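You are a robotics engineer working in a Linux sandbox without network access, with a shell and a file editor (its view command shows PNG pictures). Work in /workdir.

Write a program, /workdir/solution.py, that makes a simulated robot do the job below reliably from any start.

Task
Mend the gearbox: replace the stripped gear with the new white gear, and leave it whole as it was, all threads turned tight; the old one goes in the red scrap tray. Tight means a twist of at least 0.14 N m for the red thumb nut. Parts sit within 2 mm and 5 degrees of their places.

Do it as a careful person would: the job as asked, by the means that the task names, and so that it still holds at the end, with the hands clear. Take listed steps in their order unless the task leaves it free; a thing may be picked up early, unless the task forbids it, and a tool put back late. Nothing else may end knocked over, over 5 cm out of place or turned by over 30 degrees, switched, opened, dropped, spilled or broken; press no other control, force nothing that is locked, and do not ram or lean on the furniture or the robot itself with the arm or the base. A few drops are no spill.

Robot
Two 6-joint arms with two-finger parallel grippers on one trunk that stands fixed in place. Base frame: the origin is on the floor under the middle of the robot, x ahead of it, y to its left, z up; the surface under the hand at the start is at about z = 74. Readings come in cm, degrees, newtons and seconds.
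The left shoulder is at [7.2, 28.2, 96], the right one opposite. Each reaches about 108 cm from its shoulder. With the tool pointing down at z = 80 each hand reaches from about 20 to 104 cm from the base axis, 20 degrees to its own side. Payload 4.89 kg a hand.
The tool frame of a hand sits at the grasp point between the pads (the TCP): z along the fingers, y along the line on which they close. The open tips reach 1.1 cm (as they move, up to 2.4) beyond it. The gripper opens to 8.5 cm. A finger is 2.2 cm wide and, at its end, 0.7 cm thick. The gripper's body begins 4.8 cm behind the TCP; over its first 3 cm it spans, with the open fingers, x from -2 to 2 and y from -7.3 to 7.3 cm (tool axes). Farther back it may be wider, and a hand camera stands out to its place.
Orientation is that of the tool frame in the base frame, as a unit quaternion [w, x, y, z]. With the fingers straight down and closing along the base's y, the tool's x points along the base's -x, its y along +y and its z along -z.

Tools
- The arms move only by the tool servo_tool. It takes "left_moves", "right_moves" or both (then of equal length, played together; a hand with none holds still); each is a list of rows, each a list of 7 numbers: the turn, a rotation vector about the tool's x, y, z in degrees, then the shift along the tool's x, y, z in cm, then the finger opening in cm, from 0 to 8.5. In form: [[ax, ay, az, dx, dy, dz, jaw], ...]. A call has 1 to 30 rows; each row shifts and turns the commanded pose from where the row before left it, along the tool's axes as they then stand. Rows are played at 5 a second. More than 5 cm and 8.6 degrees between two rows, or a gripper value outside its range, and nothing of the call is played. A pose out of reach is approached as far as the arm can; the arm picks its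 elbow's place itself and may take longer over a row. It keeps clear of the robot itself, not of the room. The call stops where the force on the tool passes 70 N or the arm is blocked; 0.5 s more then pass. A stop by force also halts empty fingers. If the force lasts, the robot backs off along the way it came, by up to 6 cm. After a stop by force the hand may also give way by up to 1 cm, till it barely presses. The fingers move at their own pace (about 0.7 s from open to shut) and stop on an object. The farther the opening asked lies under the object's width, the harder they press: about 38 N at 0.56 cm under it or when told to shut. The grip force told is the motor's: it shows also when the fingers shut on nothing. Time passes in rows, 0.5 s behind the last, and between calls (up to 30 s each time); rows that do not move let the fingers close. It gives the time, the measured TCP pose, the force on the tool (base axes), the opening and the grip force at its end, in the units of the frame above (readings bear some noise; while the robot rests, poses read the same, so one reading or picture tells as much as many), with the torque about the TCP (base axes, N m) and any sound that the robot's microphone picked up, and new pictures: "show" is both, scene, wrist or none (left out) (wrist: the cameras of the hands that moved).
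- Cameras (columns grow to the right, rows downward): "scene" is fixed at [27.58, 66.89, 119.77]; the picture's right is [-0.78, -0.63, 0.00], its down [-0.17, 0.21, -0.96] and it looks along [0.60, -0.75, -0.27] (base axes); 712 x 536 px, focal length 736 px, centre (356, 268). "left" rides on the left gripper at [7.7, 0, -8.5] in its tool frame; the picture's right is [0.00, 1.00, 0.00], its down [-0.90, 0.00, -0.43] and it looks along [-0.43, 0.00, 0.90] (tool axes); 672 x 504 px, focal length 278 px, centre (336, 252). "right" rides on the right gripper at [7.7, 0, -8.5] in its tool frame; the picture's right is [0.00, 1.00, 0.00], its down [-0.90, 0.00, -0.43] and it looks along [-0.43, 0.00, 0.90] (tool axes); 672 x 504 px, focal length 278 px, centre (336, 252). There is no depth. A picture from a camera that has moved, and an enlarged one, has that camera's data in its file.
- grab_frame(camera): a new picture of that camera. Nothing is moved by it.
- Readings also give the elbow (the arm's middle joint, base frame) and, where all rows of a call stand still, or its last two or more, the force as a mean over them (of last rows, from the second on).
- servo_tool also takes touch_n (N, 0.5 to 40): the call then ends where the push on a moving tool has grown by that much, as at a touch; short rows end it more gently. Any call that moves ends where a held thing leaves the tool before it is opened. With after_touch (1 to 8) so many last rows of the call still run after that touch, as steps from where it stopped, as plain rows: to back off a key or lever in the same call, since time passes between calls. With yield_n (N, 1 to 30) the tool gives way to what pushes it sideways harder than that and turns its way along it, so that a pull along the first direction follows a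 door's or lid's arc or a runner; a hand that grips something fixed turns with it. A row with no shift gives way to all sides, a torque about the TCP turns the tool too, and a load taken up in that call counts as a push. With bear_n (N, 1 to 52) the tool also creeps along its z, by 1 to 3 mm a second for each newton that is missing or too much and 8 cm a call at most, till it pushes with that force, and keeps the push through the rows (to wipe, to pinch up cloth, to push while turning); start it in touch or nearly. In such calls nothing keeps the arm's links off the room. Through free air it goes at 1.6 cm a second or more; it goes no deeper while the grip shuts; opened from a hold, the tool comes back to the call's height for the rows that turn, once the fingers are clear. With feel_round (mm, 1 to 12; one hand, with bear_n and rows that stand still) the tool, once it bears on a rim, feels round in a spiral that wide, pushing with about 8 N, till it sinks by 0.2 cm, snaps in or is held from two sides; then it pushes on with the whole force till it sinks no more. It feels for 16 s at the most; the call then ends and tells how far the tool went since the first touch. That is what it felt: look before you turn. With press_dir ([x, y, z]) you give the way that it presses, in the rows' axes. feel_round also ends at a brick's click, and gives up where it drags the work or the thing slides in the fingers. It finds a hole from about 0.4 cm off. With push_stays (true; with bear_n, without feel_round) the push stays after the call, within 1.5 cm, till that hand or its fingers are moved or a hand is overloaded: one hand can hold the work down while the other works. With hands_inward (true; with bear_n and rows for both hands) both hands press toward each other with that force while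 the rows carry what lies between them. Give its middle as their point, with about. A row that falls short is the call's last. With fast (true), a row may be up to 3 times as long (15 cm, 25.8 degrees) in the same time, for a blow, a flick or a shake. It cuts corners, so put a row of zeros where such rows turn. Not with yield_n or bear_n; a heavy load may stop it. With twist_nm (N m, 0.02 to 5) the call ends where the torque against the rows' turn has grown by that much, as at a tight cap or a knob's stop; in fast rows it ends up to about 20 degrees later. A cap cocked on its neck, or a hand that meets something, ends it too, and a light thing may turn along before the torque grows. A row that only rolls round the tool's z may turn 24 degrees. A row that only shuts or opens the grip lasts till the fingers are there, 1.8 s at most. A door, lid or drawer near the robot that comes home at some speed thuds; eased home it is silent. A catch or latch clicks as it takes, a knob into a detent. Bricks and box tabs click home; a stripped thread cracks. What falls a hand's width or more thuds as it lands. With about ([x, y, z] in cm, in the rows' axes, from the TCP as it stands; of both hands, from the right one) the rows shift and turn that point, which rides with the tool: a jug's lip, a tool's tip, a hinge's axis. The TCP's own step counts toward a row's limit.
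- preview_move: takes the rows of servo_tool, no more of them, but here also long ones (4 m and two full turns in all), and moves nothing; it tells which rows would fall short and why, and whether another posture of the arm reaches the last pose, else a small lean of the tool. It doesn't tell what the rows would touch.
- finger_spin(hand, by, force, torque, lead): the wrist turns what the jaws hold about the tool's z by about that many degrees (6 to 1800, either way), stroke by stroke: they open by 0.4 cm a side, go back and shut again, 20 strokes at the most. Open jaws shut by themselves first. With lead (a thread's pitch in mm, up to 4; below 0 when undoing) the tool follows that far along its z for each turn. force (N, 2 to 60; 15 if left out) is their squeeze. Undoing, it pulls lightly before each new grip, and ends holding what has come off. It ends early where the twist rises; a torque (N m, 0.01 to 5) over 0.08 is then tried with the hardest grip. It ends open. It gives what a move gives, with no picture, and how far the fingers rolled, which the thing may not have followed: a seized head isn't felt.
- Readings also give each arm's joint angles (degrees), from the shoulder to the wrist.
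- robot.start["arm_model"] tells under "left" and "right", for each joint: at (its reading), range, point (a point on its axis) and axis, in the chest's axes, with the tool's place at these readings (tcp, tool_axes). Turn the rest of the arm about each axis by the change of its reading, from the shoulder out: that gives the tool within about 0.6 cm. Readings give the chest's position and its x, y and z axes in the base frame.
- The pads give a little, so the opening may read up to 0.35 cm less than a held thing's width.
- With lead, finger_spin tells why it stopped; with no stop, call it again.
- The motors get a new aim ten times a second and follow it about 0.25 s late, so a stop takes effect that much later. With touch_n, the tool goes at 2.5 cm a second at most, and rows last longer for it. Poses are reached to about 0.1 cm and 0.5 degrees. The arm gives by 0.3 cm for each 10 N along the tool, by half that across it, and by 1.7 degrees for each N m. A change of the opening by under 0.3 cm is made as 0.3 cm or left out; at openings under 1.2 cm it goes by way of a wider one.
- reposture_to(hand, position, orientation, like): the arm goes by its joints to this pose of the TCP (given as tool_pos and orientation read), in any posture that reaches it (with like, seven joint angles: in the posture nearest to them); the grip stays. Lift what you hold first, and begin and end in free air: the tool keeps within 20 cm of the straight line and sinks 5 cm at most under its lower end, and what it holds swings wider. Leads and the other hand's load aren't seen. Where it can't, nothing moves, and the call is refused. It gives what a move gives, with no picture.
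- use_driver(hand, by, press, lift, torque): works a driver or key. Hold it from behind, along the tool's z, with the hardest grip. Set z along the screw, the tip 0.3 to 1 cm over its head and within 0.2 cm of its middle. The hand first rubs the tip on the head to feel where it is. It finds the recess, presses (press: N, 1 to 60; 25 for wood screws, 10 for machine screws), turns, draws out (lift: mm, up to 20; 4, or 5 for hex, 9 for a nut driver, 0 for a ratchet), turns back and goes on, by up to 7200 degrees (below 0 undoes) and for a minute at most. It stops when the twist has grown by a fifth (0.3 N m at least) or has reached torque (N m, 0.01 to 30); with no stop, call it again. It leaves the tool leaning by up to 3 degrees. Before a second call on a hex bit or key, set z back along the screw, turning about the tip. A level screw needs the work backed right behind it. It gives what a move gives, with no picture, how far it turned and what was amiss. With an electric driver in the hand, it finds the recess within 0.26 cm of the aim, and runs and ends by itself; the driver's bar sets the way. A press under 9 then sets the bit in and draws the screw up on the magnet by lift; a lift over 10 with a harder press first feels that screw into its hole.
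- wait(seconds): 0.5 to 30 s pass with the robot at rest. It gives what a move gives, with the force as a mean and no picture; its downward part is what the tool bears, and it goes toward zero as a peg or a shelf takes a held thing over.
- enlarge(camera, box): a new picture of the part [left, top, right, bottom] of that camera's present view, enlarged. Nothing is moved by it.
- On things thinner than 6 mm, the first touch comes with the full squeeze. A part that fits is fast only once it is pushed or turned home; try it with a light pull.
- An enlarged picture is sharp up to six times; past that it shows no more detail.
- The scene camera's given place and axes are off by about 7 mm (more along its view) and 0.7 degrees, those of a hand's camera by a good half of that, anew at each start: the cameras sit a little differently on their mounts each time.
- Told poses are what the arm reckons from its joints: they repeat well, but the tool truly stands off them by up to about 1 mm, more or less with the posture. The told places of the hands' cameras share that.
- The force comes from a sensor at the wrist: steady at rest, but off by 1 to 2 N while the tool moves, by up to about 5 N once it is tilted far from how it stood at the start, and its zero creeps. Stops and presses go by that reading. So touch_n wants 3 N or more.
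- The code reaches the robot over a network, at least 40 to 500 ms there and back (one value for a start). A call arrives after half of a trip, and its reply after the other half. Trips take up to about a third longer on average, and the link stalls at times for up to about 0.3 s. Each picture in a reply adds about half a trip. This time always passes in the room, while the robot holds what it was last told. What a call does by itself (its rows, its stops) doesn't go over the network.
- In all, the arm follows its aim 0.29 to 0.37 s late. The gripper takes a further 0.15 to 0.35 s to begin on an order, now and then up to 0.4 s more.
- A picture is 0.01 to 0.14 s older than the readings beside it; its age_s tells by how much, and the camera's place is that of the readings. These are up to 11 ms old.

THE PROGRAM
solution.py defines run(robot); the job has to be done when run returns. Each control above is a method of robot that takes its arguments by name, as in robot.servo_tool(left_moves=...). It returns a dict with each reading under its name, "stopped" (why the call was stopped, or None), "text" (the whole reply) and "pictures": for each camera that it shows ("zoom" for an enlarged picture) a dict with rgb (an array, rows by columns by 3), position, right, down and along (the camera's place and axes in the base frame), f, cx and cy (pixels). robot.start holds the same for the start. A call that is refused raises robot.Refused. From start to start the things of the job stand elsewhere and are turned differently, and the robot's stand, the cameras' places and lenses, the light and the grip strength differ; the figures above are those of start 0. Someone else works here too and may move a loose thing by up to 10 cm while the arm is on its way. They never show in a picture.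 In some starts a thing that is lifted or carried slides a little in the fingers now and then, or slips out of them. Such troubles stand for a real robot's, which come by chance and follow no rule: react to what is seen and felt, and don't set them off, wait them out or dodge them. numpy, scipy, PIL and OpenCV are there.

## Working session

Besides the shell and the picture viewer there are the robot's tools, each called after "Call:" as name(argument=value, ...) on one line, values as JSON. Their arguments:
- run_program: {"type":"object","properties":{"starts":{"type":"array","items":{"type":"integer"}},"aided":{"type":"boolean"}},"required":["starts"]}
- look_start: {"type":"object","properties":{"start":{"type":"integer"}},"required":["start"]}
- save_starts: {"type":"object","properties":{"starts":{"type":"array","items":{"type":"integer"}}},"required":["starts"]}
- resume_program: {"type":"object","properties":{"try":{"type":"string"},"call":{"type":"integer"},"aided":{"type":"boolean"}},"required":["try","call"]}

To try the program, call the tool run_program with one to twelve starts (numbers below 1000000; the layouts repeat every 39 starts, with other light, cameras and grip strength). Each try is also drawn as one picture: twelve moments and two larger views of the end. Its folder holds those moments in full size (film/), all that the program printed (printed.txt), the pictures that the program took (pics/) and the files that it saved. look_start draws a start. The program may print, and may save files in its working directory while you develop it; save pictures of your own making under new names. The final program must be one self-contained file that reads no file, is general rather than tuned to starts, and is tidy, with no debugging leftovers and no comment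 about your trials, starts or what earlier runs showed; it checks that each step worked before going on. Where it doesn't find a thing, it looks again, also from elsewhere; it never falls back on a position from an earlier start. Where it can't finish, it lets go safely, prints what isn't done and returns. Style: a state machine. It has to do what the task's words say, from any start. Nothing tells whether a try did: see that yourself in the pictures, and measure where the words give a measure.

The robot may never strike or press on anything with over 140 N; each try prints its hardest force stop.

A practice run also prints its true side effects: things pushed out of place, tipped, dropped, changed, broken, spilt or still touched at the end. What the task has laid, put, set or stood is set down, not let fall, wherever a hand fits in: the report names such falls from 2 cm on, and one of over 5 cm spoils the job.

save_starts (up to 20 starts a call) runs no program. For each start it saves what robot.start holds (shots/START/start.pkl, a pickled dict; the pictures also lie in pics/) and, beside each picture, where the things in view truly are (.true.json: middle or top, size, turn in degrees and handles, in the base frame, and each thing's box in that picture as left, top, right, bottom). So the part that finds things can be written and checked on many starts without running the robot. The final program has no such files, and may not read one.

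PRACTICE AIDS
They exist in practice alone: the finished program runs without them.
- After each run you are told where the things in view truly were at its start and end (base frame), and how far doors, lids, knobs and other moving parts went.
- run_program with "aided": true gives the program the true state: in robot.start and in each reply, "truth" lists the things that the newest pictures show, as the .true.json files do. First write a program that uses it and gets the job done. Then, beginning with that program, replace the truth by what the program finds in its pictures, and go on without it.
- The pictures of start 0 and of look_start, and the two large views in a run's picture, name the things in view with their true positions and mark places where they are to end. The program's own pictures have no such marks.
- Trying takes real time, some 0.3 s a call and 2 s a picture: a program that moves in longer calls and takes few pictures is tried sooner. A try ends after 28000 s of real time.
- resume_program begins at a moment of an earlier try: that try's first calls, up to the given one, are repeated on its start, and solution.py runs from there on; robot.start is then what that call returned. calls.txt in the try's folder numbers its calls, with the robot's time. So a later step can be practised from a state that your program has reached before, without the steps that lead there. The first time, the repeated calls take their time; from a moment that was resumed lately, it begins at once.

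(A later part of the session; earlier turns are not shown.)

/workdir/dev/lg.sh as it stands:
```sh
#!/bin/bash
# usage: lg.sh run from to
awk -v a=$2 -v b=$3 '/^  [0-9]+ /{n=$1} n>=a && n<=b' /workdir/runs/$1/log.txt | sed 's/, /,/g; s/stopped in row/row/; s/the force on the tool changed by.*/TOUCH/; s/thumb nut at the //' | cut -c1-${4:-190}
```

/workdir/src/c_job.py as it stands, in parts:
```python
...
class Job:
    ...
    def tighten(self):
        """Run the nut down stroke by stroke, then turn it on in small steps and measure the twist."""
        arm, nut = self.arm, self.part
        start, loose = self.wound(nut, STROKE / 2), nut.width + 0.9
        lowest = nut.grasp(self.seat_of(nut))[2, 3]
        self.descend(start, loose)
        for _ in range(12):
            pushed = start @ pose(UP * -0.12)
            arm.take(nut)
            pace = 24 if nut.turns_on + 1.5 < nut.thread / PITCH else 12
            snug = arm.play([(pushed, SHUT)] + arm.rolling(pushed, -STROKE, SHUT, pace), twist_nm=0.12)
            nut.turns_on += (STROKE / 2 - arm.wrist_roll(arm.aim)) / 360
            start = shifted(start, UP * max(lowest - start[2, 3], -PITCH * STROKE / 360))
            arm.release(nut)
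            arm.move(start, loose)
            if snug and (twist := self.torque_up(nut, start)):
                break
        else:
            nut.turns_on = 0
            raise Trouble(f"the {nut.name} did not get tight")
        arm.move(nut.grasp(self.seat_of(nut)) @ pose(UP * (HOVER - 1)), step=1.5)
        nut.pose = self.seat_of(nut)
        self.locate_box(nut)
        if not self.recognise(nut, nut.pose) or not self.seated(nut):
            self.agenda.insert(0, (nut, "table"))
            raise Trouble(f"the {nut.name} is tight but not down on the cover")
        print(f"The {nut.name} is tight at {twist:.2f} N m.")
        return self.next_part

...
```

```bash
cd /workdir && f(){ dev/lg.sh $1 $2 $3 250 | grep -v "^==" | sed -E 's/ a\[[^]]*\]//; s/ F \[[^]]*\]//; s/\[[0-9.,-]*,([0-9.]*)\] y/z\1 y/; s/^ *//; s/^([0-9]+) [0-9.]+ [lr] /\1 /; s/\(.*//; s/twist_nm=0.12/TW/' | tr '\n' '|'; echo; echo; }; f 011_start0 314 464; f 011_start0 508 545; f 011_start20 415 455; grep -E "spin|Tz| T " runs/009_start0/log.txt | grep -A10 "^spin" | cut -c1-140
```

```text
314 n14 TW z86.54 y-168.4 Tz -0.01 o 2.03 38.3  |315 n1 z86.54 y-168.5 Tz -0.01 o 3.0 0.1  |316 n19 z86.55 y143.3 Tz 0.01 o 3.0 0.0  |317 n3 z86.57 y143.3 Tz 0.0 o 2.03 38.0  |318 n27 TW z86.49 y-159.7 Tz -0.08 o 1.99 37.9 row 27 |319 n1 z86.49 y-158.4 Tz 0.0 o 3.08 0.0  |320 n18 z86.64 y144.3 Tz 0.0 o 3.08 0.1  |twist 0.007|326 n3 z86.64 y144.3 Tz -0.01 o 2.07 37.8  |327 n4 z86.64 y129.7 Tz 0.18 o 2.07 37.2  |twist 0.113|331 n4 z86.63 y114.4 Tz 0.07 o 2.03 37.3  |twist -0.020|335 n4 z86.63 y99.5 Tz 0.25 o 1.91 37.8  |twist 0.147|339 n4 z86.63 y86.4 Tz 0.32 o 1.95 38.0  |twist 0.193|343 n4 z86.63 y79.6 Tz 0.41 o 1.95 37.6  |twist 0.230|347 n4 z86.63 y72.4 Tz 0.31 o 1.99 37.5  |twist 0.185|351 n4 z86.62 y64.5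 Tz 0.26 o 2.07 38.2  |twist 0.138|355 n4 z86.62 y49.5 Tz 0.17 o 2.03 37.7  |twist 0.065|359 n4 z86.62 y34.4 Tz 0.2 o 1.91 37.7  |twist 0.140|363 n4 z86.61 y20.3 Tz 0.34 o 2.03 37.9  |twist 0.143|367 n4 z86.61 y5.8 Tz 0.14 o 2.07 37.8  |twist 0.038|371 n4 z86.61 y-9.3 Tz 0.06 o 1.91 37.6  |twist -0.005|375 n1 z86.61 y-9.5 Tz 0.0 o 3.04 0.1  |376 n11 z86.62 y143.4 Tz -0.01 o 3.04 0.2  |377 n3 z86.63 y143.4 Tz -0.01 o 2.07 38.1  |378 n27 TW z86.62 y141.4 Tz -0.38 o 2.07 37.6 row 3 |379 n1 z86.62 y143.0 Tz -0.01 o 3.04 0.1  |380 n3 z86.68 y144.3 Tz 0.0 o 3.04 0.1  |twist -0.005|386 n3 z86.68 y144.3 Tz -0.02 o 2.07 37.8  |387 n4 z86.68 y129.2 Tz -0.05 o 1.95 37.5  |twist -0.133|391 n4 z86.68 y115.0 Tz 0.32 o 1.99 38.4  |twist 0.193|395 n4 z86.67 y107.8 Tz 0.22 o 2.03 38.1  |twist 0.160|399 n4 z86.67 y97.9 Tz 0.19 o 2.07 38.1  |twist 0.070|403 n4 z86.66 y82.6 Tz -0.09 o 1.95 37.9  |twist -0.107|407 n4 z86.66 y68.0 Tz 0.29 o 2.03 37.8  |twist 0.125|411 n4 z86.65 y53.1 Tz 0.16 o 2.07 37.7  |twist 0.140|415 n4 z86.65 y39.9 Tz -0.07 o 1.99 37.4  |twist -0.070|419 n4 z86.65 y25.3 Tz 0.27 o 1.99 37.8  |twist 0.165|423 n4 z86.64 y16.2 Tz 0.21 o 2.03 37.6  |twist 0.138|427 n4 z86.64 y2.9 Tz 0.05 o 2.07 37.7  |twist 0.048|431 n4 z86.67 y-12.2 Tz 0.03 o 1.91 37.7  |twist -0.028|435 n1 z86.67 y-12.4 Tz -0.02 o 3.04 0.1  |436 n11 z86.69 y143.2 Tz -0.02 o 3.04 0.1  |437 n3 z86.7 y143.2 Tz -0.01 o 2.07 37.9  |438 n27 TW z86.54 y-167.8 Tz 0.34 o 2.07 37.8  |439 n1 z86.54 y-168.4 Tz -0.02 o 3.04 0.0  |440 n19 z86.7 y143.5 Tz -0.03 o 3.04 0.1  |441 n3 z86.71 y143.5 Tz 0.03 o 2.07 38.2  |442 n27 TW z86.68 y141.6 Tz -0.32 o 2.07 37.5 row 3 |443 n1 z86.68 y143.2 Tz -0.03 o 3.08 0.1  |444 n3 z86.68 y144.3 Tz -0.05 o 3.08 0.1  |twist -0.042|450 n3 z86.69 y144.3 Tz -0.05 o 2.07 37.5  |451 n4 z86.68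 y129.0 Tz -0.01 o 1.99 37.5  |twist -0.053|455 n4 z86.68 y114.8 Tz 0.38 o 1.95 37.9  |twist 0.215|459 n1 z86.68 y113.8 Tz -0.04 o 3.08 0.0  |460 n5 z86.68 y143.4 Tz -0.03 o 3.08 0.1  |461 n7 z90.7 y89.9 Tz -0.04 o 3.08 0.1  |f083 r9.8 s0.60 v0.64 c1.00 z75.14 y89.9 moved [-0.07,-0.01,-0.06] true gearbox  [0.0,0.04,0.06] -90.0 0|f084 r1.1 s0.88 v1.00 c1.00 z83.8 y85.0 moved [-0.03,0.03,-0.03] true red thum [0.01,0.01,0.1] 141.0 0|PRINT The motor end is tight at 0.26 N m.|464 n14 z107.89 y-0.1 Tz -0.03 o 8.46 0.1  |

508 n1 z86.48 y-138.7 Tz 0.0 o 3.08 0.0  |509 n19 z86.61 y173.3 Tz 0.0 o 3.08 0.1  |510 n3 z86.62 y173.3 Tz -0.01 o 2.03 38.2  |511 n27 TW z86.56 y-127.9 Tz -0.18 o 1.95 38.1 row 27 |512 n1 z86.55 y-127.5 Tz -0.01 o 3.04 0.1  |513 n18 z86.69 y174.5 Tz -0.02 o 3.04 0.2  |twist -0.013|519 n3 z86.7 y174.6 Tz 0.03 o 2.03 37.1  |520 n4 z86.7 y159.6 Tz 0.2 o 2.03 37.9  |twist 0.103|524 n4 z86.69 y144.4 Tz 0.15 o 2.03 37.7  |twist 0.075|528 n4 z86.7 y129.6 Tz 0.18 o 1.91 37.8  |twist 0.115|532 n4 z86.7 y114.7 Tz 0.34 o 1.95 37.7  |twist 0.198|536 n4 z86.69 y108.0 Tz 0.46 o 1.95 38.0  |twist 0.250|540 n1 z86.67 y107.4 Tz 0.0 o 3.08 0.0  |541 n7 z86.67 y173.7 Tz -0.01 o 3.08 0.1  |542 n18 z90.63 y-90.5 Tz -0.01 o 3.08 0.0  |f091 r9.8 s0.76 v0.58 c1.00 z75.21 y89.7 moved [-0.03,-0.04,0.01] true gearbox  [0.0,0.05,-0.01] -90.0 0|f092 r1.1 s0.89 v1.00 c1.00 z83.87 y93.0 moved [0.01,-0.03,-0.04] true red thum [0.04,0.08,0.03] -91.0 0|PRINT The output end is tight at 0.26 N m.|545 n15 z107.91 y0.0 Tz -0.01 o 8.5 0.1  |PRINT The gearbox is mended,and the stripped gear lies in the scrap tray.|

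415 n19 z86.59 y169.2 Tz -0.03 o 3.04 0.1  |416 n3 z86.6 y169.2 Tz -0.02 o 1.91 47.5  |417 n14 TW z86.53 y-142.7 Tz 0.01 o 1.91 47.9  |418 n1 z86.53 y-142.7 Tz -0.02 o 3.0 0.1  |419 n19 z86.6 y169.1 Tz -0.03 o 3.04 0.1  |420 n3 z86.6 y169.0 Tz -0.03 o 1.91 47.4  |421 n27 TW z86.53 y-126.8 Tz -0.12 o 1.91 47.7 row 27 |422 n1 z86.53 y-126.3 Tz -0.01 o 3.04 0.0  |423 n18 z86.64 y169.9 Tz 0.0 o 3.04 0.1  |twist -0.008|429 n3 z86.65 y169.9 Tz 0.0 o 2.07 48.0  |430 n4 z86.64 y155.2 Tz 0.11 o 2.07 47.6  |twist 0.052|434 n4 z86.64 y140.1 Tz 0.08 o 2.07 48.0  |twist 0.058|438 n4 z86.62 y124.9 Tz -0.13 o 1.99 47.8  |twist -0.105|442 n4 z86.62 y110.5 Tz 0.23 o 1.91 47.5  |twist 0.122|446 n4 z86.62 y95.7 Tz 0.38 o 1.95 48.3  |twist 0.228|450 n1 z86.62 y94.8 Tz 0.0 o 3.04 0.0  |451 n7 z86.62 y169.1 Tz -0.03 o 3.04 0.0  |452 n18 z90.64 y-90.4 Tz -0.02 o 3.04 0.1  |f096 r9.8 s0.73 v0.58 c1.00 z75.14 y89.8 moved [0.0,-0.02,-0.03] true gearbox  [-0.01,-0.01,0.06] -90.0 0|f097 r1.1 s0.89 v1.00 c1.00 z83.81 y94.4 moved [0.01,-0.03,-0.03] true red thum [0.01,0.02,0.09] -59.0 0|PRINT The output end is tight at 0.24 N m.|455 n15 z108.02 y-0.5 Tz -0.04 o 8.5 0.1  |PRINT The gearbox is mended,and the stripped gear lies in the scrap tray.|

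spin l 650.7 [80.5, 11.98, 87.81] [0.2, -0.1, 112.2] F [0.07, -0.04, 0.66] T [-0.03, 0.05, -0.02] o 0.0 30.2 the jaws are shut, and hold not
 l 652.7 [80.5, 11.97, 87.85] [0.2, -0.1, 112.2] F [0.0, -0.22, 0.48] T [-0.03, 0.06, -0.03] o 1.21 0.2  
 l 654.3 [80.45, 11.97, 87.85] [0.1, -0.1, 110.4] F [0.96, 0.78, 2.15] T [-0.02, 0.03, -0.02] o 1.21 0.9  
 l 655.9 [80.44, 11.99, 87.84] [0.1, -0.1, 108.6] F [0.3, 0.49, 2.08] T [0.05, 0.02, 0.0] o 1.21 0.7  
 l 657.5 [80.43, 12.0, 87.84] [-0.1, -0.1, 106.6] F [0.61, 0.5, 1.86] T [0.05, 0.06, 0.01] o 1.21 0.3  
 l 659.0 [80.43, 12.02, 87.84] [0.0, 0.0, 104.2] F [0.51, 0.33, 2.61] T [0.06, 0.04, -0.02] o 1.21 0.2  
 l 660.6 [80.42, 12.03, 87.84] [-0.2, 0.0, 102.3] F [0.59, 0.58, 2.34] T [0.01, 0.08, 0.0] o 1.21 0.1  
 l 662.2 [80.45, 12.0, 87.84] [-0.1, -0.1, 100.6] F [-0.58, 1.34, 2.76] T [0.13, 0.06, -0.01] o 1.21 0.2  
 l 663.8 [80.46, 12.01, 87.85] [0.2, 0.1, 98.3] F [0.29, 0.59, 2.66] T [0.02, -0.02, 0.0] o 1.21 0.3  
 l 665.4 [80.46, 12.01, 87.84] [0.1, 0.1, 96.5] F [0.33, 0.74, 2.63] T [-0.02, 0.03, 0.02] o 1.21 0.1  
 l 667.0 [80.43, 11.99, 87.8] [0.1, 0.1, 96.5] F [0.25, 0.14, 0.67] T [0.06, 0.06, 0.0] o 3.0 0.0  
```

```bash
cd /workdir && wc -l src/*.py dev/*.py && cat src/a_vision.py
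```

```text
  497 src/a_vision.py
  202 src/b_arm.py
  584 src/c_job.py
   39 dev/cal0.py
   26 dev/calsim.py
   52 dev/dims.py
   34 dev/dims2.py
   17 dev/dims3.py
   66 dev/harness.py
   79 dev/lib0.py
   10 dev/mont.py
   23 dev/rect.py
   23 dev/resume.py
   14 dev/smoke.py
   19 dev/t1.py
   13 dev/t2.py
   26 dev/t3.py
   25 dev/vt.py
 1749 total
"""Mend the gearbox: swap its stripped gear for the new white one.

The job is a state machine (class Job). It takes off the thumb nuts, the cover and
the gears, scraps the stripped gear, builds the box up again and tightens the nuts.
Things are found by fitting their known outlines to the edges in the hand cameras'
pictures. Lengths are in cm, angles in degrees, poses are 4 x 4 matrices.
"""
import cv2
import numpy as np
from scipy.optimize import least_squares
from scipy.spatial import cKDTree
from scipy.spatial.transform import Rotation

# ---------------------------------------------------------------- geometry

UP = np.array([0.0, 0.0, 1.0])


def pose(place=(0, 0, 0), yaw=0.0, turn=None):
    """A pose from a place and either a yaw or a rotation vector."""
    out = np.eye(4)
    out[:3, :3] = Rotation.from_rotvec(UP * yaw if turn is None else turn, degrees=True).as_matrix()
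    out[:3, 3] = place
    return out


def shifted(frame, by):
    return pose(by) @ frame


def inverse(frame):
    return np.linalg.inv(frame)


def apply(frame, points):
    """Points carried by one pose, or by each of a stack of poses."""
    points = np.asarray(points, float)
    if points.ndim == 1:
        return frame[..., :3, :3] @ points + frame[..., :3, 3]
    return points @ np.swapaxes(frame[..., :3, :3], -1, -2) + frame[..., None, :3, 3]


def unit(vectors):
    return vectors / np.maximum(np.linalg.norm(vectors, axis=-1, keepdims=True), 1e-9)


def turn_of(frame):
    return Rotation.from_matrix(frame[:3, :3]).as_rotvec(degrees=True)


def yaw_of(frame):
    """The turn about the vertical that is left when the lean is taken out."""
    return np.degrees(np.arctan2(frame[1, 0] - frame[0, 1], frame[0, 0] + frame[1, 1]))


def tilt_of(frame):
    return np.degrees(np.arccos(np.clip(frame[2, 2], -1, 1)))


def wrap(angle):
    return (angle + 180.0) % 360.0 - 180.0


# ---------------------------------------------------------------- shapes


class Shape:
    """A thing's edges, the solids that can hide edges, and spots of known colour."""

    def __init__(self, radius=0.0, height=0.0, period=0.0):
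        self.radius, self.height = radius, height
        self.period = period  # the yaw after which it looks the same; 0 if round
        self.middle = UP * height / 2
        self.points, self.tangents = np.zeros((0, 3)), np.zeros((0, 3))
        self.boxes, self.drums, self.rods, self.spots = [], [], [], []

    def line(self, start, end, step):
        start, end = np.array(start, float), np.array(end, float)
        count = max(1, round(np.linalg.norm(end - start) / step))
        share = (np.arange(count)[:, None] + 0.5) / count
        self.points = np.vstack([self.points, start + share * (end - start)])
        self.tangents = np.vstack([self.tangents, np.tile(unit(end - start), (count, 1))])

    def loop(self, corners, z, step):
        for k, corner in enumerate(corners):
            self.line([*corners[k - 1], z], [*corner, z], step)

    def rectangle(self, xs, ys, z, step):
        self.loop([(xs[0], ys[0]), (xs[1], ys[0]), (xs[1], ys[1]), (xs[0], ys[1])], z, step)

    def ring(self, radius, z, count, x=0.0):
        angle = 2 * np.pi * (np.arange(count) + 0.5) / count
        cos, sin, zero = np.cos(angle), np.sin(angle), np.zeros(count)
        self.points = np.vstack([self.points, np.c_[x + radius * cos, radius * sin, zero + z]])
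        self.tangents = np.vstack([self.tangents, np.c_[-sin, cos, zero]])

    def box(self, xs, ys, zs):
        self.boxes.append(np.sort([xs, ys, zs]).T)

    def drum(self, radius, zs, x=0.0):
        self.drums.append((x, radius, zs))

    def rod(self, radius, zs, count, x=0.0):
        """A drum whose two flanks show as edges."""
        self.drum(radius, zs, x)
        self.rods.append((x, radius, np.linspace(*zs, count + 2)[1:-1]))

    def add(self, other, place):
        """Take in another shape that stands on the x axis."""
        x, _, z = place
        self.points = np.vstack([self.points, other.points + place])
        self.tangents = np.vstack([self.tangents, other.tangents])
        self.boxes += [box + place for box in other.boxes]
        self.drums += [(at + x, radius, np.add(zs, z)) for at, radius, zs in other.drums]
        self.rods += [(at + x, radius, zs + z) for at, radius, zs in other.rods]

    def edges(self, eye):
        points, tangents = [self.points], [self.tangents]
        for x, radius, heights in self.rods:
            towards = np.arctan2(eye[1], eye[0] - x)
            spread = np.arccos(min(1.0, radius / max(np.hypot(eye[0] - x, eye[1]), 1e-6)))
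            for angle in (towards - spread, towards + spread):
                foot = np.array([x + radius * np.cos(angle), radius * np.sin(angle), 0])
                points.append(foot + heights[:, None] * UP)
                tangents.append(np.tile(UP, (len(heights), 1)))
        return np.vstack(points), np.vstack(tangents)

    def hides(self, points, eye, skin=0.02):
        """Which of the points lie behind one of the solids, as seen from the eye."""
        rays = eye - points
        rays[np.abs(rays) < 1e-9] = 1e-9
        hidden = np.zeros(len(points), bool)
        for low, high in self.boxes:
            cuts = np.sort([(low + skin - points) / rays, (high - skin - points) / rays], axis=0)
            hidden |= np.maximum(cuts[0].max(1), 0) < np.minimum(cuts[1].min(1), 1)
        for x, radius, zs in self.drums:
            start = points[:, :2] - [x, 0]
            a, b = (rays[:, :2] ** 2).sum(1), (rays[:, :2] * start).sum(1)
            half = np.sqrt(np.maximum(b * b - a * ((start ** 2).sum(1) - (radius - skin) ** 2), 0))
            cuts = np.sort((np.array([[zs[0] + skin], [zs[1] - skin]]) - points[:, 2]) / rays[:, 2], axis=0)
            hidden |= (np.maximum(cuts[0], (-b - half) / a).clip(0, None)
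                       < np.minimum(cuts[1], (-b + half) / a).clip(None, 1))
        return hidden

    def hull(self):
        """Points all over the outside: the edges, their shadows on its base and half way down."""
        points = self.edges(np.array([0, 50.0, 50.0]))[0]
        if self.period <= 30:
            points = np.vstack([points, [point for _, point in circle_of_spots("", self.radius, 0.8, 24)]])
        return np.vstack([points, points * [1, 1, 0.5], points * [1, 1, 0]])

    def distance(self, points):
        """How near the points come to the boxes."""
        return min(np.linalg.norm(points - points.clip(low, high), axis=1).min() for low, high in self.boxes)


# The gearbox's frame: the origin under the middle of the bed, x towards the motor.
STUD_X, MOTOR_X = 8.1, 5.8
SHAFT_X = {"first": 2.46, "second": -0.88, "output": -4.22}
SEAT_Z = {"first": 5.3, "second": 6.2, "output": 7.1, "cover": 8.2, "nut": 8.7}
SHAFT_TIP_Z, STUD_TIP_Z, HUB_TOP_Z = 8.9, 10.0, 10.7
BOARD_THICKNESS, TRAY_FLOOR = 1.2, 0.4


def circle_of_spots(colour, radius, z, count=6):
    angles = 2 * np.pi * np.arange(count) / count
    return [(colour, (radius * np.cos(a), radius * np.sin(a), z)) for a in angles]


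def nut_shape():
    shape = Shape(1.1, 1.4, period=30)
    lobe = [(-4, 1.105), (4, 1.105), (9.5, 1.04), (15, 1.02), (20.5, 1.04)]
    corners = [(r * np.cos(np.radians(30 * k + a)), r * np.sin(np.radians(30 * k + a)))
               for k in range(12) for a, r in lobe]
    shape.loop(corners, 1.4, 0.06)
    shape.loop(corners, 0.4, 0.06)
    shape.ring(0.28, 1.4, 50)
    shape.drum(1.04, (0.4, 1.4))
    shape.spots = circle_of_spots("red", 0.65, 1.4)
    return shape


def gear_shape(colour):
    """A wheel with a pinion on top."""
    shape = Shape(2.55, 1.7)
    shape.ring(2.217, 0.8, 150)
    shape.ring(0.718, 1.7, 65)
    shape.ring(0.26, 1.7, 40)
    shape.drum(2.217, (0, 0.8))
    shape.drum(0.95, (0.7, 1.7))
    shape.spots = circle_of_spots(colour, 1.65, 0.8)
    return shape


def output_gear_shape():
    """A wheel with a long hub on top."""
    shape = Shape(2.55, 3.6)
    shape.ring(2.217, 0.8, 150)
    shape.ring(0.65, 3.45, 40)
    shape.ring(0.5, 3.6, 40)
    shape.drum(2.217, (0, 0.8))
    shape.rod(0.65, (0.7, 3.45), 15)
    shape.spots = circle_of_spots("yellow", 1.65, 0.8)
    return shape


def cover_shape():
    shape = Shape(9.6, 1.5, period=360)
    for z in (0.0, 0.5):
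        shape.rectangle((-9.32, 9.32), (-2.41, 2.41), z, 0.3)
    shape.box((-9.32, 9.32), (-2.41, 2.41), (0, 0.5))
    for side in (-1, 1):
        shape.rectangle((-2.35, 3.88), (side * 2.02, side * 2.41), 1.5, 0.4)
        shape.box((-2.4, 3.95), (side * 2.02, side * 2.45), (0.4, 1.5))
    for x in (-STUD_X, SHAFT_X["second"], SHAFT_X["first"], STUD_X):
        shape.ring(0.3, 0.5, 20, x)
    shape.ring(0.7, 0.5, 40, SHAFT_X["output"])
    shape.spots = [("grey", (x, y, 0.5)) for x in (0.8, -6.2, 6.2) for y in (-1.2, 1.2)]
    return shape


def closed_box_shape():
    """The cover with the nuts on it and the output hub through it."""
    shape = cover_shape()
    shape.spots = [("red", (x, y, 1.9)) for y in (0.6, -0.6) for x in (STUD_X, -STUD_X)]
    shape.spots += [("yellow", (SHAFT_X["output"], 0, 2.3)), ("grey", (0.8, 0, 0.5))]
    for x in (-STUD_X, STUD_X):
        shape.ring(1.07, 1.9, 40, x)
        shape.drum(1.07, (0.4, 1.9), x)
    shape.rod(0.65, (0.4, 2.35), 8, SHAFT_X["output"])
    return shape


def bed_shape():
    shape = Shape(9.8, 10.0, period=360)
    shape.rectangle((-9.3, 9.3), (-2.89, 2.89), 5.0, 0.3)
    shape.box((-9.3, 9.3), (-2.89, 2.89), (0, 5.0))
    shape.ring(0.72, 6.08, 40, MOTOR_X)
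    shape.drum(0.95, (5.0, 6.08), MOTOR_X)
    for x in (-STUD_X, STUD_X):
        shape.rod(0.6, (5.0, SEAT_Z["cover"]), 8, x)
        shape.ring(0.6, SEAT_Z["cover"], 30, x)
        shape.rod(0.247, (SEAT_Z["cover"], STUD_TIP_Z - 0.15), 10, x)
        shape.ring(0.15, STUD_TIP_Z, 10, x)
    for name, x in SHAFT_X.items():
        shape.ring(0.51, SEAT_Z[name], 20, x)
        shape.rod(0.25, (SEAT_Z[name], SHAFT_TIP_Z - 0.12), 6, x)
        shape.ring(0.25, SHAFT_TIP_Z - 0.12, 16, x)
        shape.ring(0.13, SHAFT_TIP_Z, 10, x)
    return shape


def tray_shape():
    shape = Shape(7.1, 2.2, period=180)
    for x, y, z in ((5.5, 4.5, 0.0), (5.5, 4.5, 2.2), (5.2, 4.2, 2.2), (5.2, 4.2, TRAY_FLOOR)):
        shape.rectangle((-x, x), (-y, y), z, 0.4)
    shape.box((-5.5, 5.5), (-4.5, 4.5), (0, TRAY_FLOOR))
    for side in (-1, 1):
        shape.box((-5.5, 5.5), (side * 4.2, side * 4.5), (0, 2.2))
        shape.box((side * 5.2, side * 5.5), (-4.5, 4.5), (0, 2.2))
    shape.spots = [("red", (x, y, 1.3)) for x in (-3.8, 3.8) for y in (0, -2.8, 2.8)]
    return shape


def finger_reach(opening):
    """How far the finger tips stand out beyond the TCP."""
    return np.sqrt(5.715 ** 2 - (opening / 2 - 0.53) ** 2) - 3.29


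def hand_shape(opening):
    """The gripper and its camera in the hand's frame: the origin at the TCP, z towards the wrist."""
    shape, half, tip = Shape(), opening / 2 - 0.06, -finger_reach(opening) - 0.08
    for side in (-1, 1):
        shape.box((-1.2, 1.2), (side * half, side * (half + 0.9)), (tip, tip + 4.0))
        shape.box((-0.8, 0.8), (side * half, side * (half + 1.7)), (tip + 0.3, tip + 4.0))
        shape.box((-1.9, 1.9), (side * min(half, 2.2), side * (half + 2.8)), (tip + 3.7, 5.0))
        shape.box((-1.9, 1.9), (side * min(half, 1.5), side * 7.3), (tip + 5.0, 5.0))
    shape.box((-2.2, 2.2), (-7.3, 7.3), (4.8, 7.8))
    shape.box((-3.8, 3.8), (-7.3, 7.3), (7.0, 15.0))
    return shape


def camera_shape():
    shape = Shape()
    shape.box((-11.5, 0), (-2.5, 2.5), (7.0, 14.0))
    return shape


NUT, COVER, CAMERA = nut_shape(), cover_shape(), camera_shape()

# ---------------------------------------------------------------- seeing

# name: (hue, how far from it, least and most saturation)
COLOURS = {"red": (2, 14, 0.45, 1), "green": (135, 45, 0.33, 1), "yellow": (43, 14, 0.68, 1),
           "tan": (40, 18, 0.2, 0.68), "grey": (0, 180, 0, 0.36)}
DIRECTIONS = 12


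def told_camera(picture):
    camera = np.eye(4)
    camera[:3] = np.array([picture[key] for key in ("right", "down", "along", "position")]).T
    return camera


class View:
    """One picture, its camera, its edges, and the things known to be in the way."""

    def __init__(self, picture, camera, blockers):
        self.rgb = np.ascontiguousarray(picture["rgb"], np.uint8)
        self.told, self.camera = told_camera(picture), camera
        self.focal = picture["f"]
        self.centre = np.array([picture["cx"], picture["cy"]]) - 0.5
        self.size = np.array(self.rgb.shape[1::-1])
        self.blockers = list(blockers)
        self._find_edges()

    def _find_edges(self):
        logs = np.log(cv2.GaussianBlur(self.rgb.astype(np.float32), (0, 0), 1.1) + 25)
        dx, dy = (cv2.Scharr(logs, -1, *order, scale=1 / 32) for order in ((1, 0), (0, 1)))
        xx, yy, xy = (dx * dx).sum(2), (dy * dy).sum(2), (dx * dy).sum(2)
        strength = np.sqrt((xx + yy + np.hypot(xx - yy, 2 * xy)) / 2)
        angle = np.arctan2(2 * xy, xx - yy) / 2
        rows, cols = np.indices(strength.shape, np.float32)
        ahead, behind = (cv2.remap(strength, cols + s * np.cos(angle), rows + s * np.sin(angle),
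                                   cv2.INTER_CUBIC, borderMode=cv2.BORDER_REPLICATE) for s in (1, -1))
        crest = (strength > ahead) & (strength >= behind) & (strength > max(0.015, 3 * np.median(strength)))
        offset = (ahead - behind)[crest] / (2 * (2 * strength - ahead - behind)[crest])
        normal = angle[crest]
        self.edges = np.c_[cols[crest] + offset * np.cos(normal), rows[crest] + offset * np.sin(normal)]
        self.edge_tangents, self.edge_strengths = np.c_[-np.sin(normal), np.cos(normal)], strength[crest]
        self.tree = cKDTree(self._key(self.edges, normal))
        self.distances = np.stack([
            cv2.distanceTransform((~(crest & (np.cos(2 * (angle - k * np.pi / DIRECTIONS)) > 0.8))).astype(np.uint8),
                                  cv2.DIST_L2, 3) for k in range(DIRECTIONS)]).clip(0, 1000)

    @staticmethod
    def _key(pixels, normal):
        return np.c_[pixels, 4 * np.cos(2 * normal), 4 * np.sin(2 * normal)]

    def project(self, points):
        local = (points - self.camera[:3, 3]) @ self.camera[:3, :3]
        return self.centre + self.focal * local[..., :2] / np.maximum(local[..., 2:], 0.1)

    def on_plane(self, pixels, z):
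        rays = np.c_[(pixels - self.centre) / self.focal, np.ones(len(pixels))] @ self.camera[:3, :3].T
        return self.camera[:3, 3] + rays * (z - self.camera[2, 3]) / np.minimum(rays[:, 2:], -0.05)

    def scale(self, point):
        """Pixels for each cm at a point."""
        return self.focal / max((point - self.camera[:3, 3]) @ self.camera[:3, 2], 1.0)

    def within(self, pixels):
        return ((pixels > 2) & (pixels < self.size - 3)).all(-1)

    def cell(self, pixels):
        whole = np.rint(pixels).astype(int).clip(0, self.size - 1)
        return whole[..., 1], whole[..., 0]

    def shows(self, points):
        shown = self.within(self.project(points))
        for shape, frame in self.blockers:
            back = inverse(frame)
            shown &= ~shape.hides(apply(back, points), apply(back, self.camera[:3, 3]))
        return shown

    def mask(self, colour):
        hue, width, least, most = COLOURS[colour]
        hsv = cv2.cvtColor(cv2.blur(self.rgb, (3, 3)).astype(np.float32) / 255, cv2.COLOR_RGB2HSV)
        return ((np.abs(wrap(hsv[..., 0] - hue)) <= width) & (hsv[..., 1] >= least)
                & (hsv[..., 1] <= most) & (hsv[..., 2] > 0.08))

    def outline(self, shape, frame, blocked=True):
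        """The shape's edge points and tangents that can be seen, in its own frame."""
        eye = apply(inverse(frame), self.camera[:3, 3])
        points, tangents = shape.edges(eye)
        seen = ~shape.hides(points, eye)
        if blocked:
            seen &= self.shows(apply(frame, points))
        return points[seen], tangents[seen]

    def trace(self, frames, points, tangents):
        """Where edge points fall in the picture, and the angle of their normals."""
        pixels = self.project(apply(frames, points))
        along = self.project(apply(frames, points + 0.01 * tangents)) - pixels
        return pixels, np.arctan2(along[..., 0], -along[..., 1])

    def likeness(self, frames, points, tangents, width):
        """For each pose, the share of the outline that has a like edge within about width pixels."""
        pixels, normal = self.trace(frames, points, tangents)
        direction = np.rint(normal * DIRECTIONS / np.pi).astype(int) % DIRECTIONS
        distance = self.distances[(direction, *self.cell(pixels))]
        return (self.within(pixels) / (1 + (distance / width) ** 2)).mean(-1)

    def match(self, frame, points, tangents, width):
        """For each edge point: its normal, the way along it to the nearest like edge, and a weight."""
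        pixels, angle = self.trace(frame, points, tangents)
        normal = np.c_[np.cos(angle), np.sin(angle)]
        if not len(self.edges):
            return normal, np.zeros(len(points)), np.zeros(len(points))
        distance, nearest = self.tree.query(self._key(pixels, angle))
        miss = ((self.edges[nearest] - pixels) * normal).sum(1)
        return normal, miss, np.exp(-(miss / width) ** 2 / 2 - (distance / (width + 2.5)) ** 4 / 2)

    def share_in_sight(self, shape, frame):
        return len(self.outline(shape, frame)[0]) / max(1, len(self.outline(shape, frame, blocked=False)[0]))

    def colour_share(self, shape, frame):
        """The share of the shape's spots in sight that have their colour."""
        points = apply(frame, [point for _, point in shape.spots])
        masks = {colour: self.mask(colour) for colour in dict(shape.spots)}
        right = np.array([masks[colour][self.cell(pixel)]
                          for (colour, _), pixel in zip(shape.spots, self.project(points))])
        shown = self.shows(points)
        return right[shown].mean() if shown.any() else 0.0


def fit(view, shape, guess, spread, axes=np.eye(3)):
    """The pose near a guess at which the shape's outline best lies on the picture's edges.

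    spread is the doubt about the guess: three shifts along and three turns about the axes.
    Returns the pose and the share of the outline that was met.
    """
    spread = np.array(spread, float)
    pivot = apply(guess, shape.middle)

    def poses(steps):
        moves = np.atleast_2d(steps) * spread
        turns = Rotation.from_rotvec(moves[:, 3:] @ axes.T, degrees=True).as_matrix()
        out = np.tile(guess, (len(moves), 1, 1))
        out[:, :3, :3] = turns @ guess[:3, :3]
        out[:, :3, 3] = pivot + turns @ (guess[:3, 3] - pivot) + moves[:, :3] @ axes.T
        return out

    def settle(step, widths):
        points, tangents = view.outline(shape, poses(step)[0])
        if len(points) < 30:
            return 0.0, step
        for width in widths:
            frames = poses(np.vstack([step, step + 0.01 * np.eye(6)]))
            normal, miss, weight = view.match(frames[0], points, tangents, width)
            pixels = view.project(apply(frames, points))
            slope = ((pixels[1:] - pixels[0]) * normal).sum(-1) / 0.01
            pull = slope * weight / width ** 2
            step = step + np.linalg.solve(pull @ slope.T + 2 * np.eye(6), pull @ miss - 2 * step)
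        return view.match(poses(step)[0], points, tangents, widths[-1])[2].mean(), step

    points, tangents = view.outline(shape, guess)
    if len(points) < 30:
        return guess, 0.0
    dice = np.random.default_rng(0)
    some = dice.permutation(len(points))[:90]
    width = max(1.5, 0.2 * view.scale(pivot) * spread[:3].max())
    steps = dice.normal(size=(3000, 6))
    steps[0] = 0
    steps = steps[np.argsort(-view.likeness(poses(steps), points[some], tangents[some], width))[:40]]
    for reach in (0.4, 0.25, 0.15, 0.08):
        width = max(1.5, 0.6 * width)
        brood = steps + reach * dice.normal(size=(30, *steps.shape)) * np.linspace(0, 1, 30)[:, None, None]
        scores = view.likeness(poses(brood.reshape(-1, 6)), points[some], tangents[some], width).reshape(30, -1)
        steps = brood[scores.argmax(0), np.arange(len(steps))][np.argsort(-scores.max(0))]
    trials = [settle(step, (4, 3, 2, 1.5, 1, 1)) for step in [np.zeros(6), *steps[:14]]]
    _, step = max(trials, key=lambda trial: trial[0] - 0.002 * trial[1] @ trial[1])
    score, step = settle(step, (2, 1.5, 1, 1, 1, 1))
    return poses(step)[0], score


def search(view, shape, z, allowed, count=3):
    """Rough poses, best first, at which the shape may stand upright at height z.

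    Each of some points of its outline is tried on each of the picture's stronger edges.
    allowed tells for an array of places which of them come into question.
    """
    masks = {colour: view.mask(colour) for colour in dict(shape.spots)}
    top = np.flatnonzero(~shape.hides(shape.points, UP * 40))
    some = top[np.linspace(0, len(top) - 1, 50).astype(int)]
    strong = np.argsort(-view.edge_strengths)[:8000]
    pixels, steps = np.tile(view.edges[strong], (2, 1)), np.kron([[0.1], [-0.1]], view.edge_tangents[strong])
    found = []
    for anchor, tangent in zip(shape.points[some[::4]], shape.tangents[some[::4]]):
        places = view.on_plane(pixels, z + anchor[2])
        along = view.on_plane(pixels + steps, z + anchor[2]) - places
        yaws = np.arctan2(along[:, 1], along[:, 0]) - np.arctan2(tangent[1], tangent[0])
        frames = np.tile(np.eye(4), (len(places), 1, 1))
        frames[:, :3, :3] = Rotation.from_rotvec(yaws[:, None] * UP).as_matrix()
        frames[:, :3, 3] = places - apply(frames, anchor)
        frames = frames[allowed(frames[:, :3, 3])]
        right = [masks[colour][view.cell(view.project(apply(frames, point)))] for colour, point in shape.spots]
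        frames = frames[np.mean(right, axis=0) > 0.65]
        scores = view.likeness(frames, shape.points[some], shape.tangents[some], 2)
        found += [(scores[k], frames[k]) for k in np.argsort(-scores)[:200]]
    best = []
    for score, frame in sorted(found, key=lambda item: -item[0]):
        if score > 0.3 and all(np.linalg.norm(frame[:3, 3] - other[:3, 3]) > 3 for other in best):
            best.append(frame)
        if len(best) == count:
            break
    return best
```

```bash
cd /workdir && cat src/b_arm.py
```

```text
# ---------------------------------------------------------------- arms

TOOL_TO_HAND = pose(turn=(0, 180, 0))
WIDE_OPEN, SHUT = 8.5, 0.0


class Trouble(Exception):
    """A step did not work out; the job may look again and retry it."""


class Arm:
    """One arm with its gripper and its camera. All poses are those of the hand's frame."""

    def __init__(self, robot, side):
        self.robot, self.side = robot, side
        self.load, self.grip = None, np.eye(4)  # the part that it holds, and its pose in the hand
        self._read(robot.start)
        self.aim, self.jaw = self.hand, min(self.opening, WIDE_OPEN)

        self.lens = robot.start["pictures"][side]
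        self.mount = inverse(self.hand) @ told_camera(self.lens)
        self.mount_error, self.camera_shift = np.eye(4), np.zeros(3)

        model = robot.start["arm_model"][side]
        joints, axes = np.array(model["point"]), np.array(model["axis"])
        self.shoulder = joints[0] + robot.start["chest position"]
        self.span = np.linalg.norm(np.cross(joints[[3, 4]] - joints[[1, 3]], axes[1]), axis=1).sum()
        self.side_offset = (joints[6] - joints[0]) @ axes[1]
        self.wrist_link = abs((joints[6] - joints[4]) @ axes[5])
        self.hand_length = abs((joints[5] - model["tcp"]) @ axes[6])

    def _read(self, reply):
        w, x, y, z = reply[f"{self.side}_orientation"]
        turn = Rotation.from_quat([x, y, z, w]).as_rotvec(degrees=True)
        self.hand = pose(reply[f"{self.side}_tool_pos"], turn=turn) @ TOOL_TO_HAND
        self.opening = reply[f"{self.side}_opening"]
        self.force = np.array(reply.get(f"{self.side}_mean force", reply[f"{self.side}_wrist_force"]))
        self.twist = reply[f"{self.side}_wrist_torque"][2]

    # Reach

    def _posture(self, hand):
        """The arm's heading at a pose, and how far upper arm and forearm have to stretch."""
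        wrist = apply(hand, UP * self.hand_length) - self.shoulder
        sine = np.clip(self.side_offset / np.hypot(*wrist[:2]), -1, 1)
        heading = np.arctan2(wrist[1], wrist[0]) - np.arcsin(sine)
        across = np.array([-np.sin(heading), np.cos(heading), 0])
        stretch = wrist - self.side_offset * across - self.wrist_link * unit(np.cross(across, hand[:3, 2]))
        return np.degrees(heading), np.linalg.norm(stretch)

    def spare_reach(self, hand):
        return self.span - 0.2 - self._posture(hand)[1]

    def wrist_roll(self, hand):
        return wrap(yaw_of(hand) - self._posture(hand)[0])

    def reaches(self, hand):
        return self.spare_reach(hand) > 0 and abs(self.wrist_roll(hand)) < 168

    def within_reach(self, hand):
        """The pose, drawn towards the shoulder as far as it takes to reach it with ease."""
        inwards = unit((self.shoulder - hand[:3, 3]) * [1, 1, 0])
        options = [shifted(hand, by * inwards) for by in range(40)]
        return next((option for option in options if self.spare_reach(option) > 1), options[-1])

    # Moving

    def play(self, waypoints, **guard):
        """Go through (pose, jaw) pairs, one row each. Returns whether the guard ended the move."""
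        for first in range(0, len(waypoints), 30):
            rows, start, aim = [], self.aim, self.aim
            for goal, jaw in waypoints[first:first + 30]:
                step = TOOL_TO_HAND @ inverse(aim) @ goal @ TOOL_TO_HAND
                rows.append(np.round([*turn_of(step), *step[:3, 3], jaw], 4).tolist())
                aim = goal
            try:
                reply = self.robot.servo_tool(**{f"{self.side}_moves": rows}, **guard)
            except self.robot.Refused as refusal:
                raise Trouble(f"a move was refused: {refusal}") from refusal
            self._read(reply)
            self.jaw, stop = jaw, reply["stopped"] or ""
            self._reckon_aim(aim, not stop and np.linalg.norm((aim - start)[:2, 3]) > 2)
            if self.load and jaw == SHUT and ("left the tool" in stop or not self.feels(self.load)):
                part, self.load = self.load, None
                raise Trouble(f"the {part.name} left the fingers")
            if stop:
                if not guard or "asked" not in stop:
                    raise Trouble(stop)
                return True
        return False

    def _reckon_aim(self, aim, moved_freely):
        """Rows add up on the commanded pose, which is not told: keep its estimate near the readings."""
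        trust = 0.7 if moved_freely else 1.0
        shift = np.clip(trust * (aim - self.hand)[:3, 3], -0.09, 0.09)
        turn = np.clip(trust * turn_of(inverse(self.hand) @ aim), -0.45, 0.45)
        self.aim = shifted(self.hand, shift) @ pose(turn=turn)

    def pause(self, at, jaw, rows=2):
        return [(at, jaw)] * rows

    def rolling(self, start, by, jaw, step=24):
        count = int(np.ceil(abs(by) / step))
        return [(start @ pose(yaw=by * k / count), jaw) for k in range(1, count + 1)]

    def move(self, goal, jaw=None, step=4.5, **guard):
        """Go straight to a pose, turning the way that the wrist allows."""
        jaw = self.jaw if jaw is None else jaw
        ends = []
        for frame in (self.aim, goal):
            yaw = self._posture(frame)[0] + self.wrist_roll(frame)
            ends.append(np.r_[frame[:3, 3], turn_of(frame @ pose(yaw=-yaw)), yaw])
        way = ends[1] - ends[0]
        count = int(max(np.linalg.norm(way[:3]) / step, np.linalg.norm(way[3:6]) / 4)) + 1
        ahead = way[6] - np.clip(way[6], -6 * count, 6 * count)
        ends[0][6] += ahead
        waypoints = self.rolling(self.aim, ahead, jaw, step=20)
        waypoints += [(pose(at[:3], turn=at[3:6]) @ pose(yaw=at[6]), jaw) for at in np.linspace(*ends, count + 1)[1:]]
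        stopped = self.play(waypoints + self.pause(goal, jaw), **guard)
        if not stopped and np.linalg.norm((self.hand - goal)[:3, 3]) > 0.7:
            raise Trouble(f"the {self.side} hand fell short of its goal")
        return stopped

    def travel(self, goal, clear_z, jaw=None):
        """Rise till fingers and load are above clear_z, go across, and come down to a pose."""
        start, end = (self.raised(frame, clear_z) for frame in (self.aim, goal))
        if start[2, 3] > self.aim[2, 3] + 0.3:
            self.move(start, step=3)
        self.move(end, jaw)
        if end[2, 3] > goal[2, 3]:
            self.move(goal, step=3)

    def raised(self, hand, clear_z):
        lowest = hand[2, 3] - finger_reach(1.0)
        if self.load:
            lowest = min(lowest, apply(hand @ self.grip, self.load.shape.hull()).min(0)[2])
        return shifted(hand, UP * max(0.0, clear_z - lowest))

    # Holding

    def feels(self, part):
        return -0.45 < self.opening - part.width < 0.35

    def take(self, part):
        self.play(self.pause(self.aim, SHUT, 3))
        if not self.feels(part):
            self.release(part)
            raise Trouble(f"the fingers did not close on the {part.name}")
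        self.load, self.grip = part, inverse(self.hand) @ part.pose

    def release(self, part):
        self.load = None
        self.play(self.pause(self.aim, part.width + 1.0, 1))

    def holding(self, frame):
        """The hand's pose that puts its load at a pose."""
        return frame @ inverse(self.grip)

    def mean_twist(self, readings=4):
        twists = [self.twist]
        while len(twists) < readings:
            self._read(self.robot.wait(seconds=0.5))
            twists.append(self.twist)
        return np.mean(twists)

    # Seeing

    def view(self, middle=None, radius=0.0, blockers=()):
        """A picture of all that the camera sees, or an enlarged one of a ball."""
        if middle is None:
            picture = self.robot.grab_frame(camera=self.side)["pictures"][self.side]
        else:
            local = apply(inverse(self.hand @ self.mount @ self.mount_error), middle)
            scale, size = self.lens["f"] / max(local[2], 1.0), np.array(self.lens["rgb"].shape[1::-1])
            half = np.rint(size * np.clip(scale * radius / size[1], 1 / 12, 1 / 2))
            centre = np.rint(local[:2] * scale + [self.lens["cx"], self.lens["cy"]]).clip(half, size - half)
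            box = [int(edge) for edge in (*(centre - half), *(centre + half))]
            picture = self.robot.enlarge(camera=self.side, box=box)["pictures"]["zoom"]
        camera = shifted(told_camera(picture), self.camera_shift) @ self.mount_error
        return View(picture, camera, [(hand_shape(self.opening), self.hand), *blockers])

    def calibrate(self, sightings, guess):
        """Find how the camera truly sits from sightings of one point; returns that point.

        A sighting is the hand's pose, the camera's told pose and the point in the camera's frame.
        """
        def misses(unknown):
            error, point = pose(unknown[:3], turn=unknown[3:6]), guess + unknown[6:]
            rows = [unknown[:6] / 0.5, unknown[6:] / 2]
            for _, told, seen in sightings:
                miss, ray = apply(inverse(told @ error), point) - seen, unit(seen)
                rows += [np.cross(miss, ray) / 0.02, [miss @ ray / 0.2]]
            return np.concatenate(rows)

        best = least_squares(misses, np.zeros(9), loss="soft_l1", f_scale=2).x
        self.mount_error = pose(best[:3], turn=best[3:6])
        lever = np.vstack([np.c_[-np.eye(3), hand[:3, :3]] for hand, _, _ in sightings] + [0.3 * np.eye(3, 6)])
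        apart = np.concatenate([(told - hand)[:3, 3] for hand, told, _ in sightings] + [np.zeros(3)])
        self.camera_shift = np.linalg.lstsq(lever, apart, rcond=None)[0][:3]
        return guess + best[6:] + self.camera_shift
```

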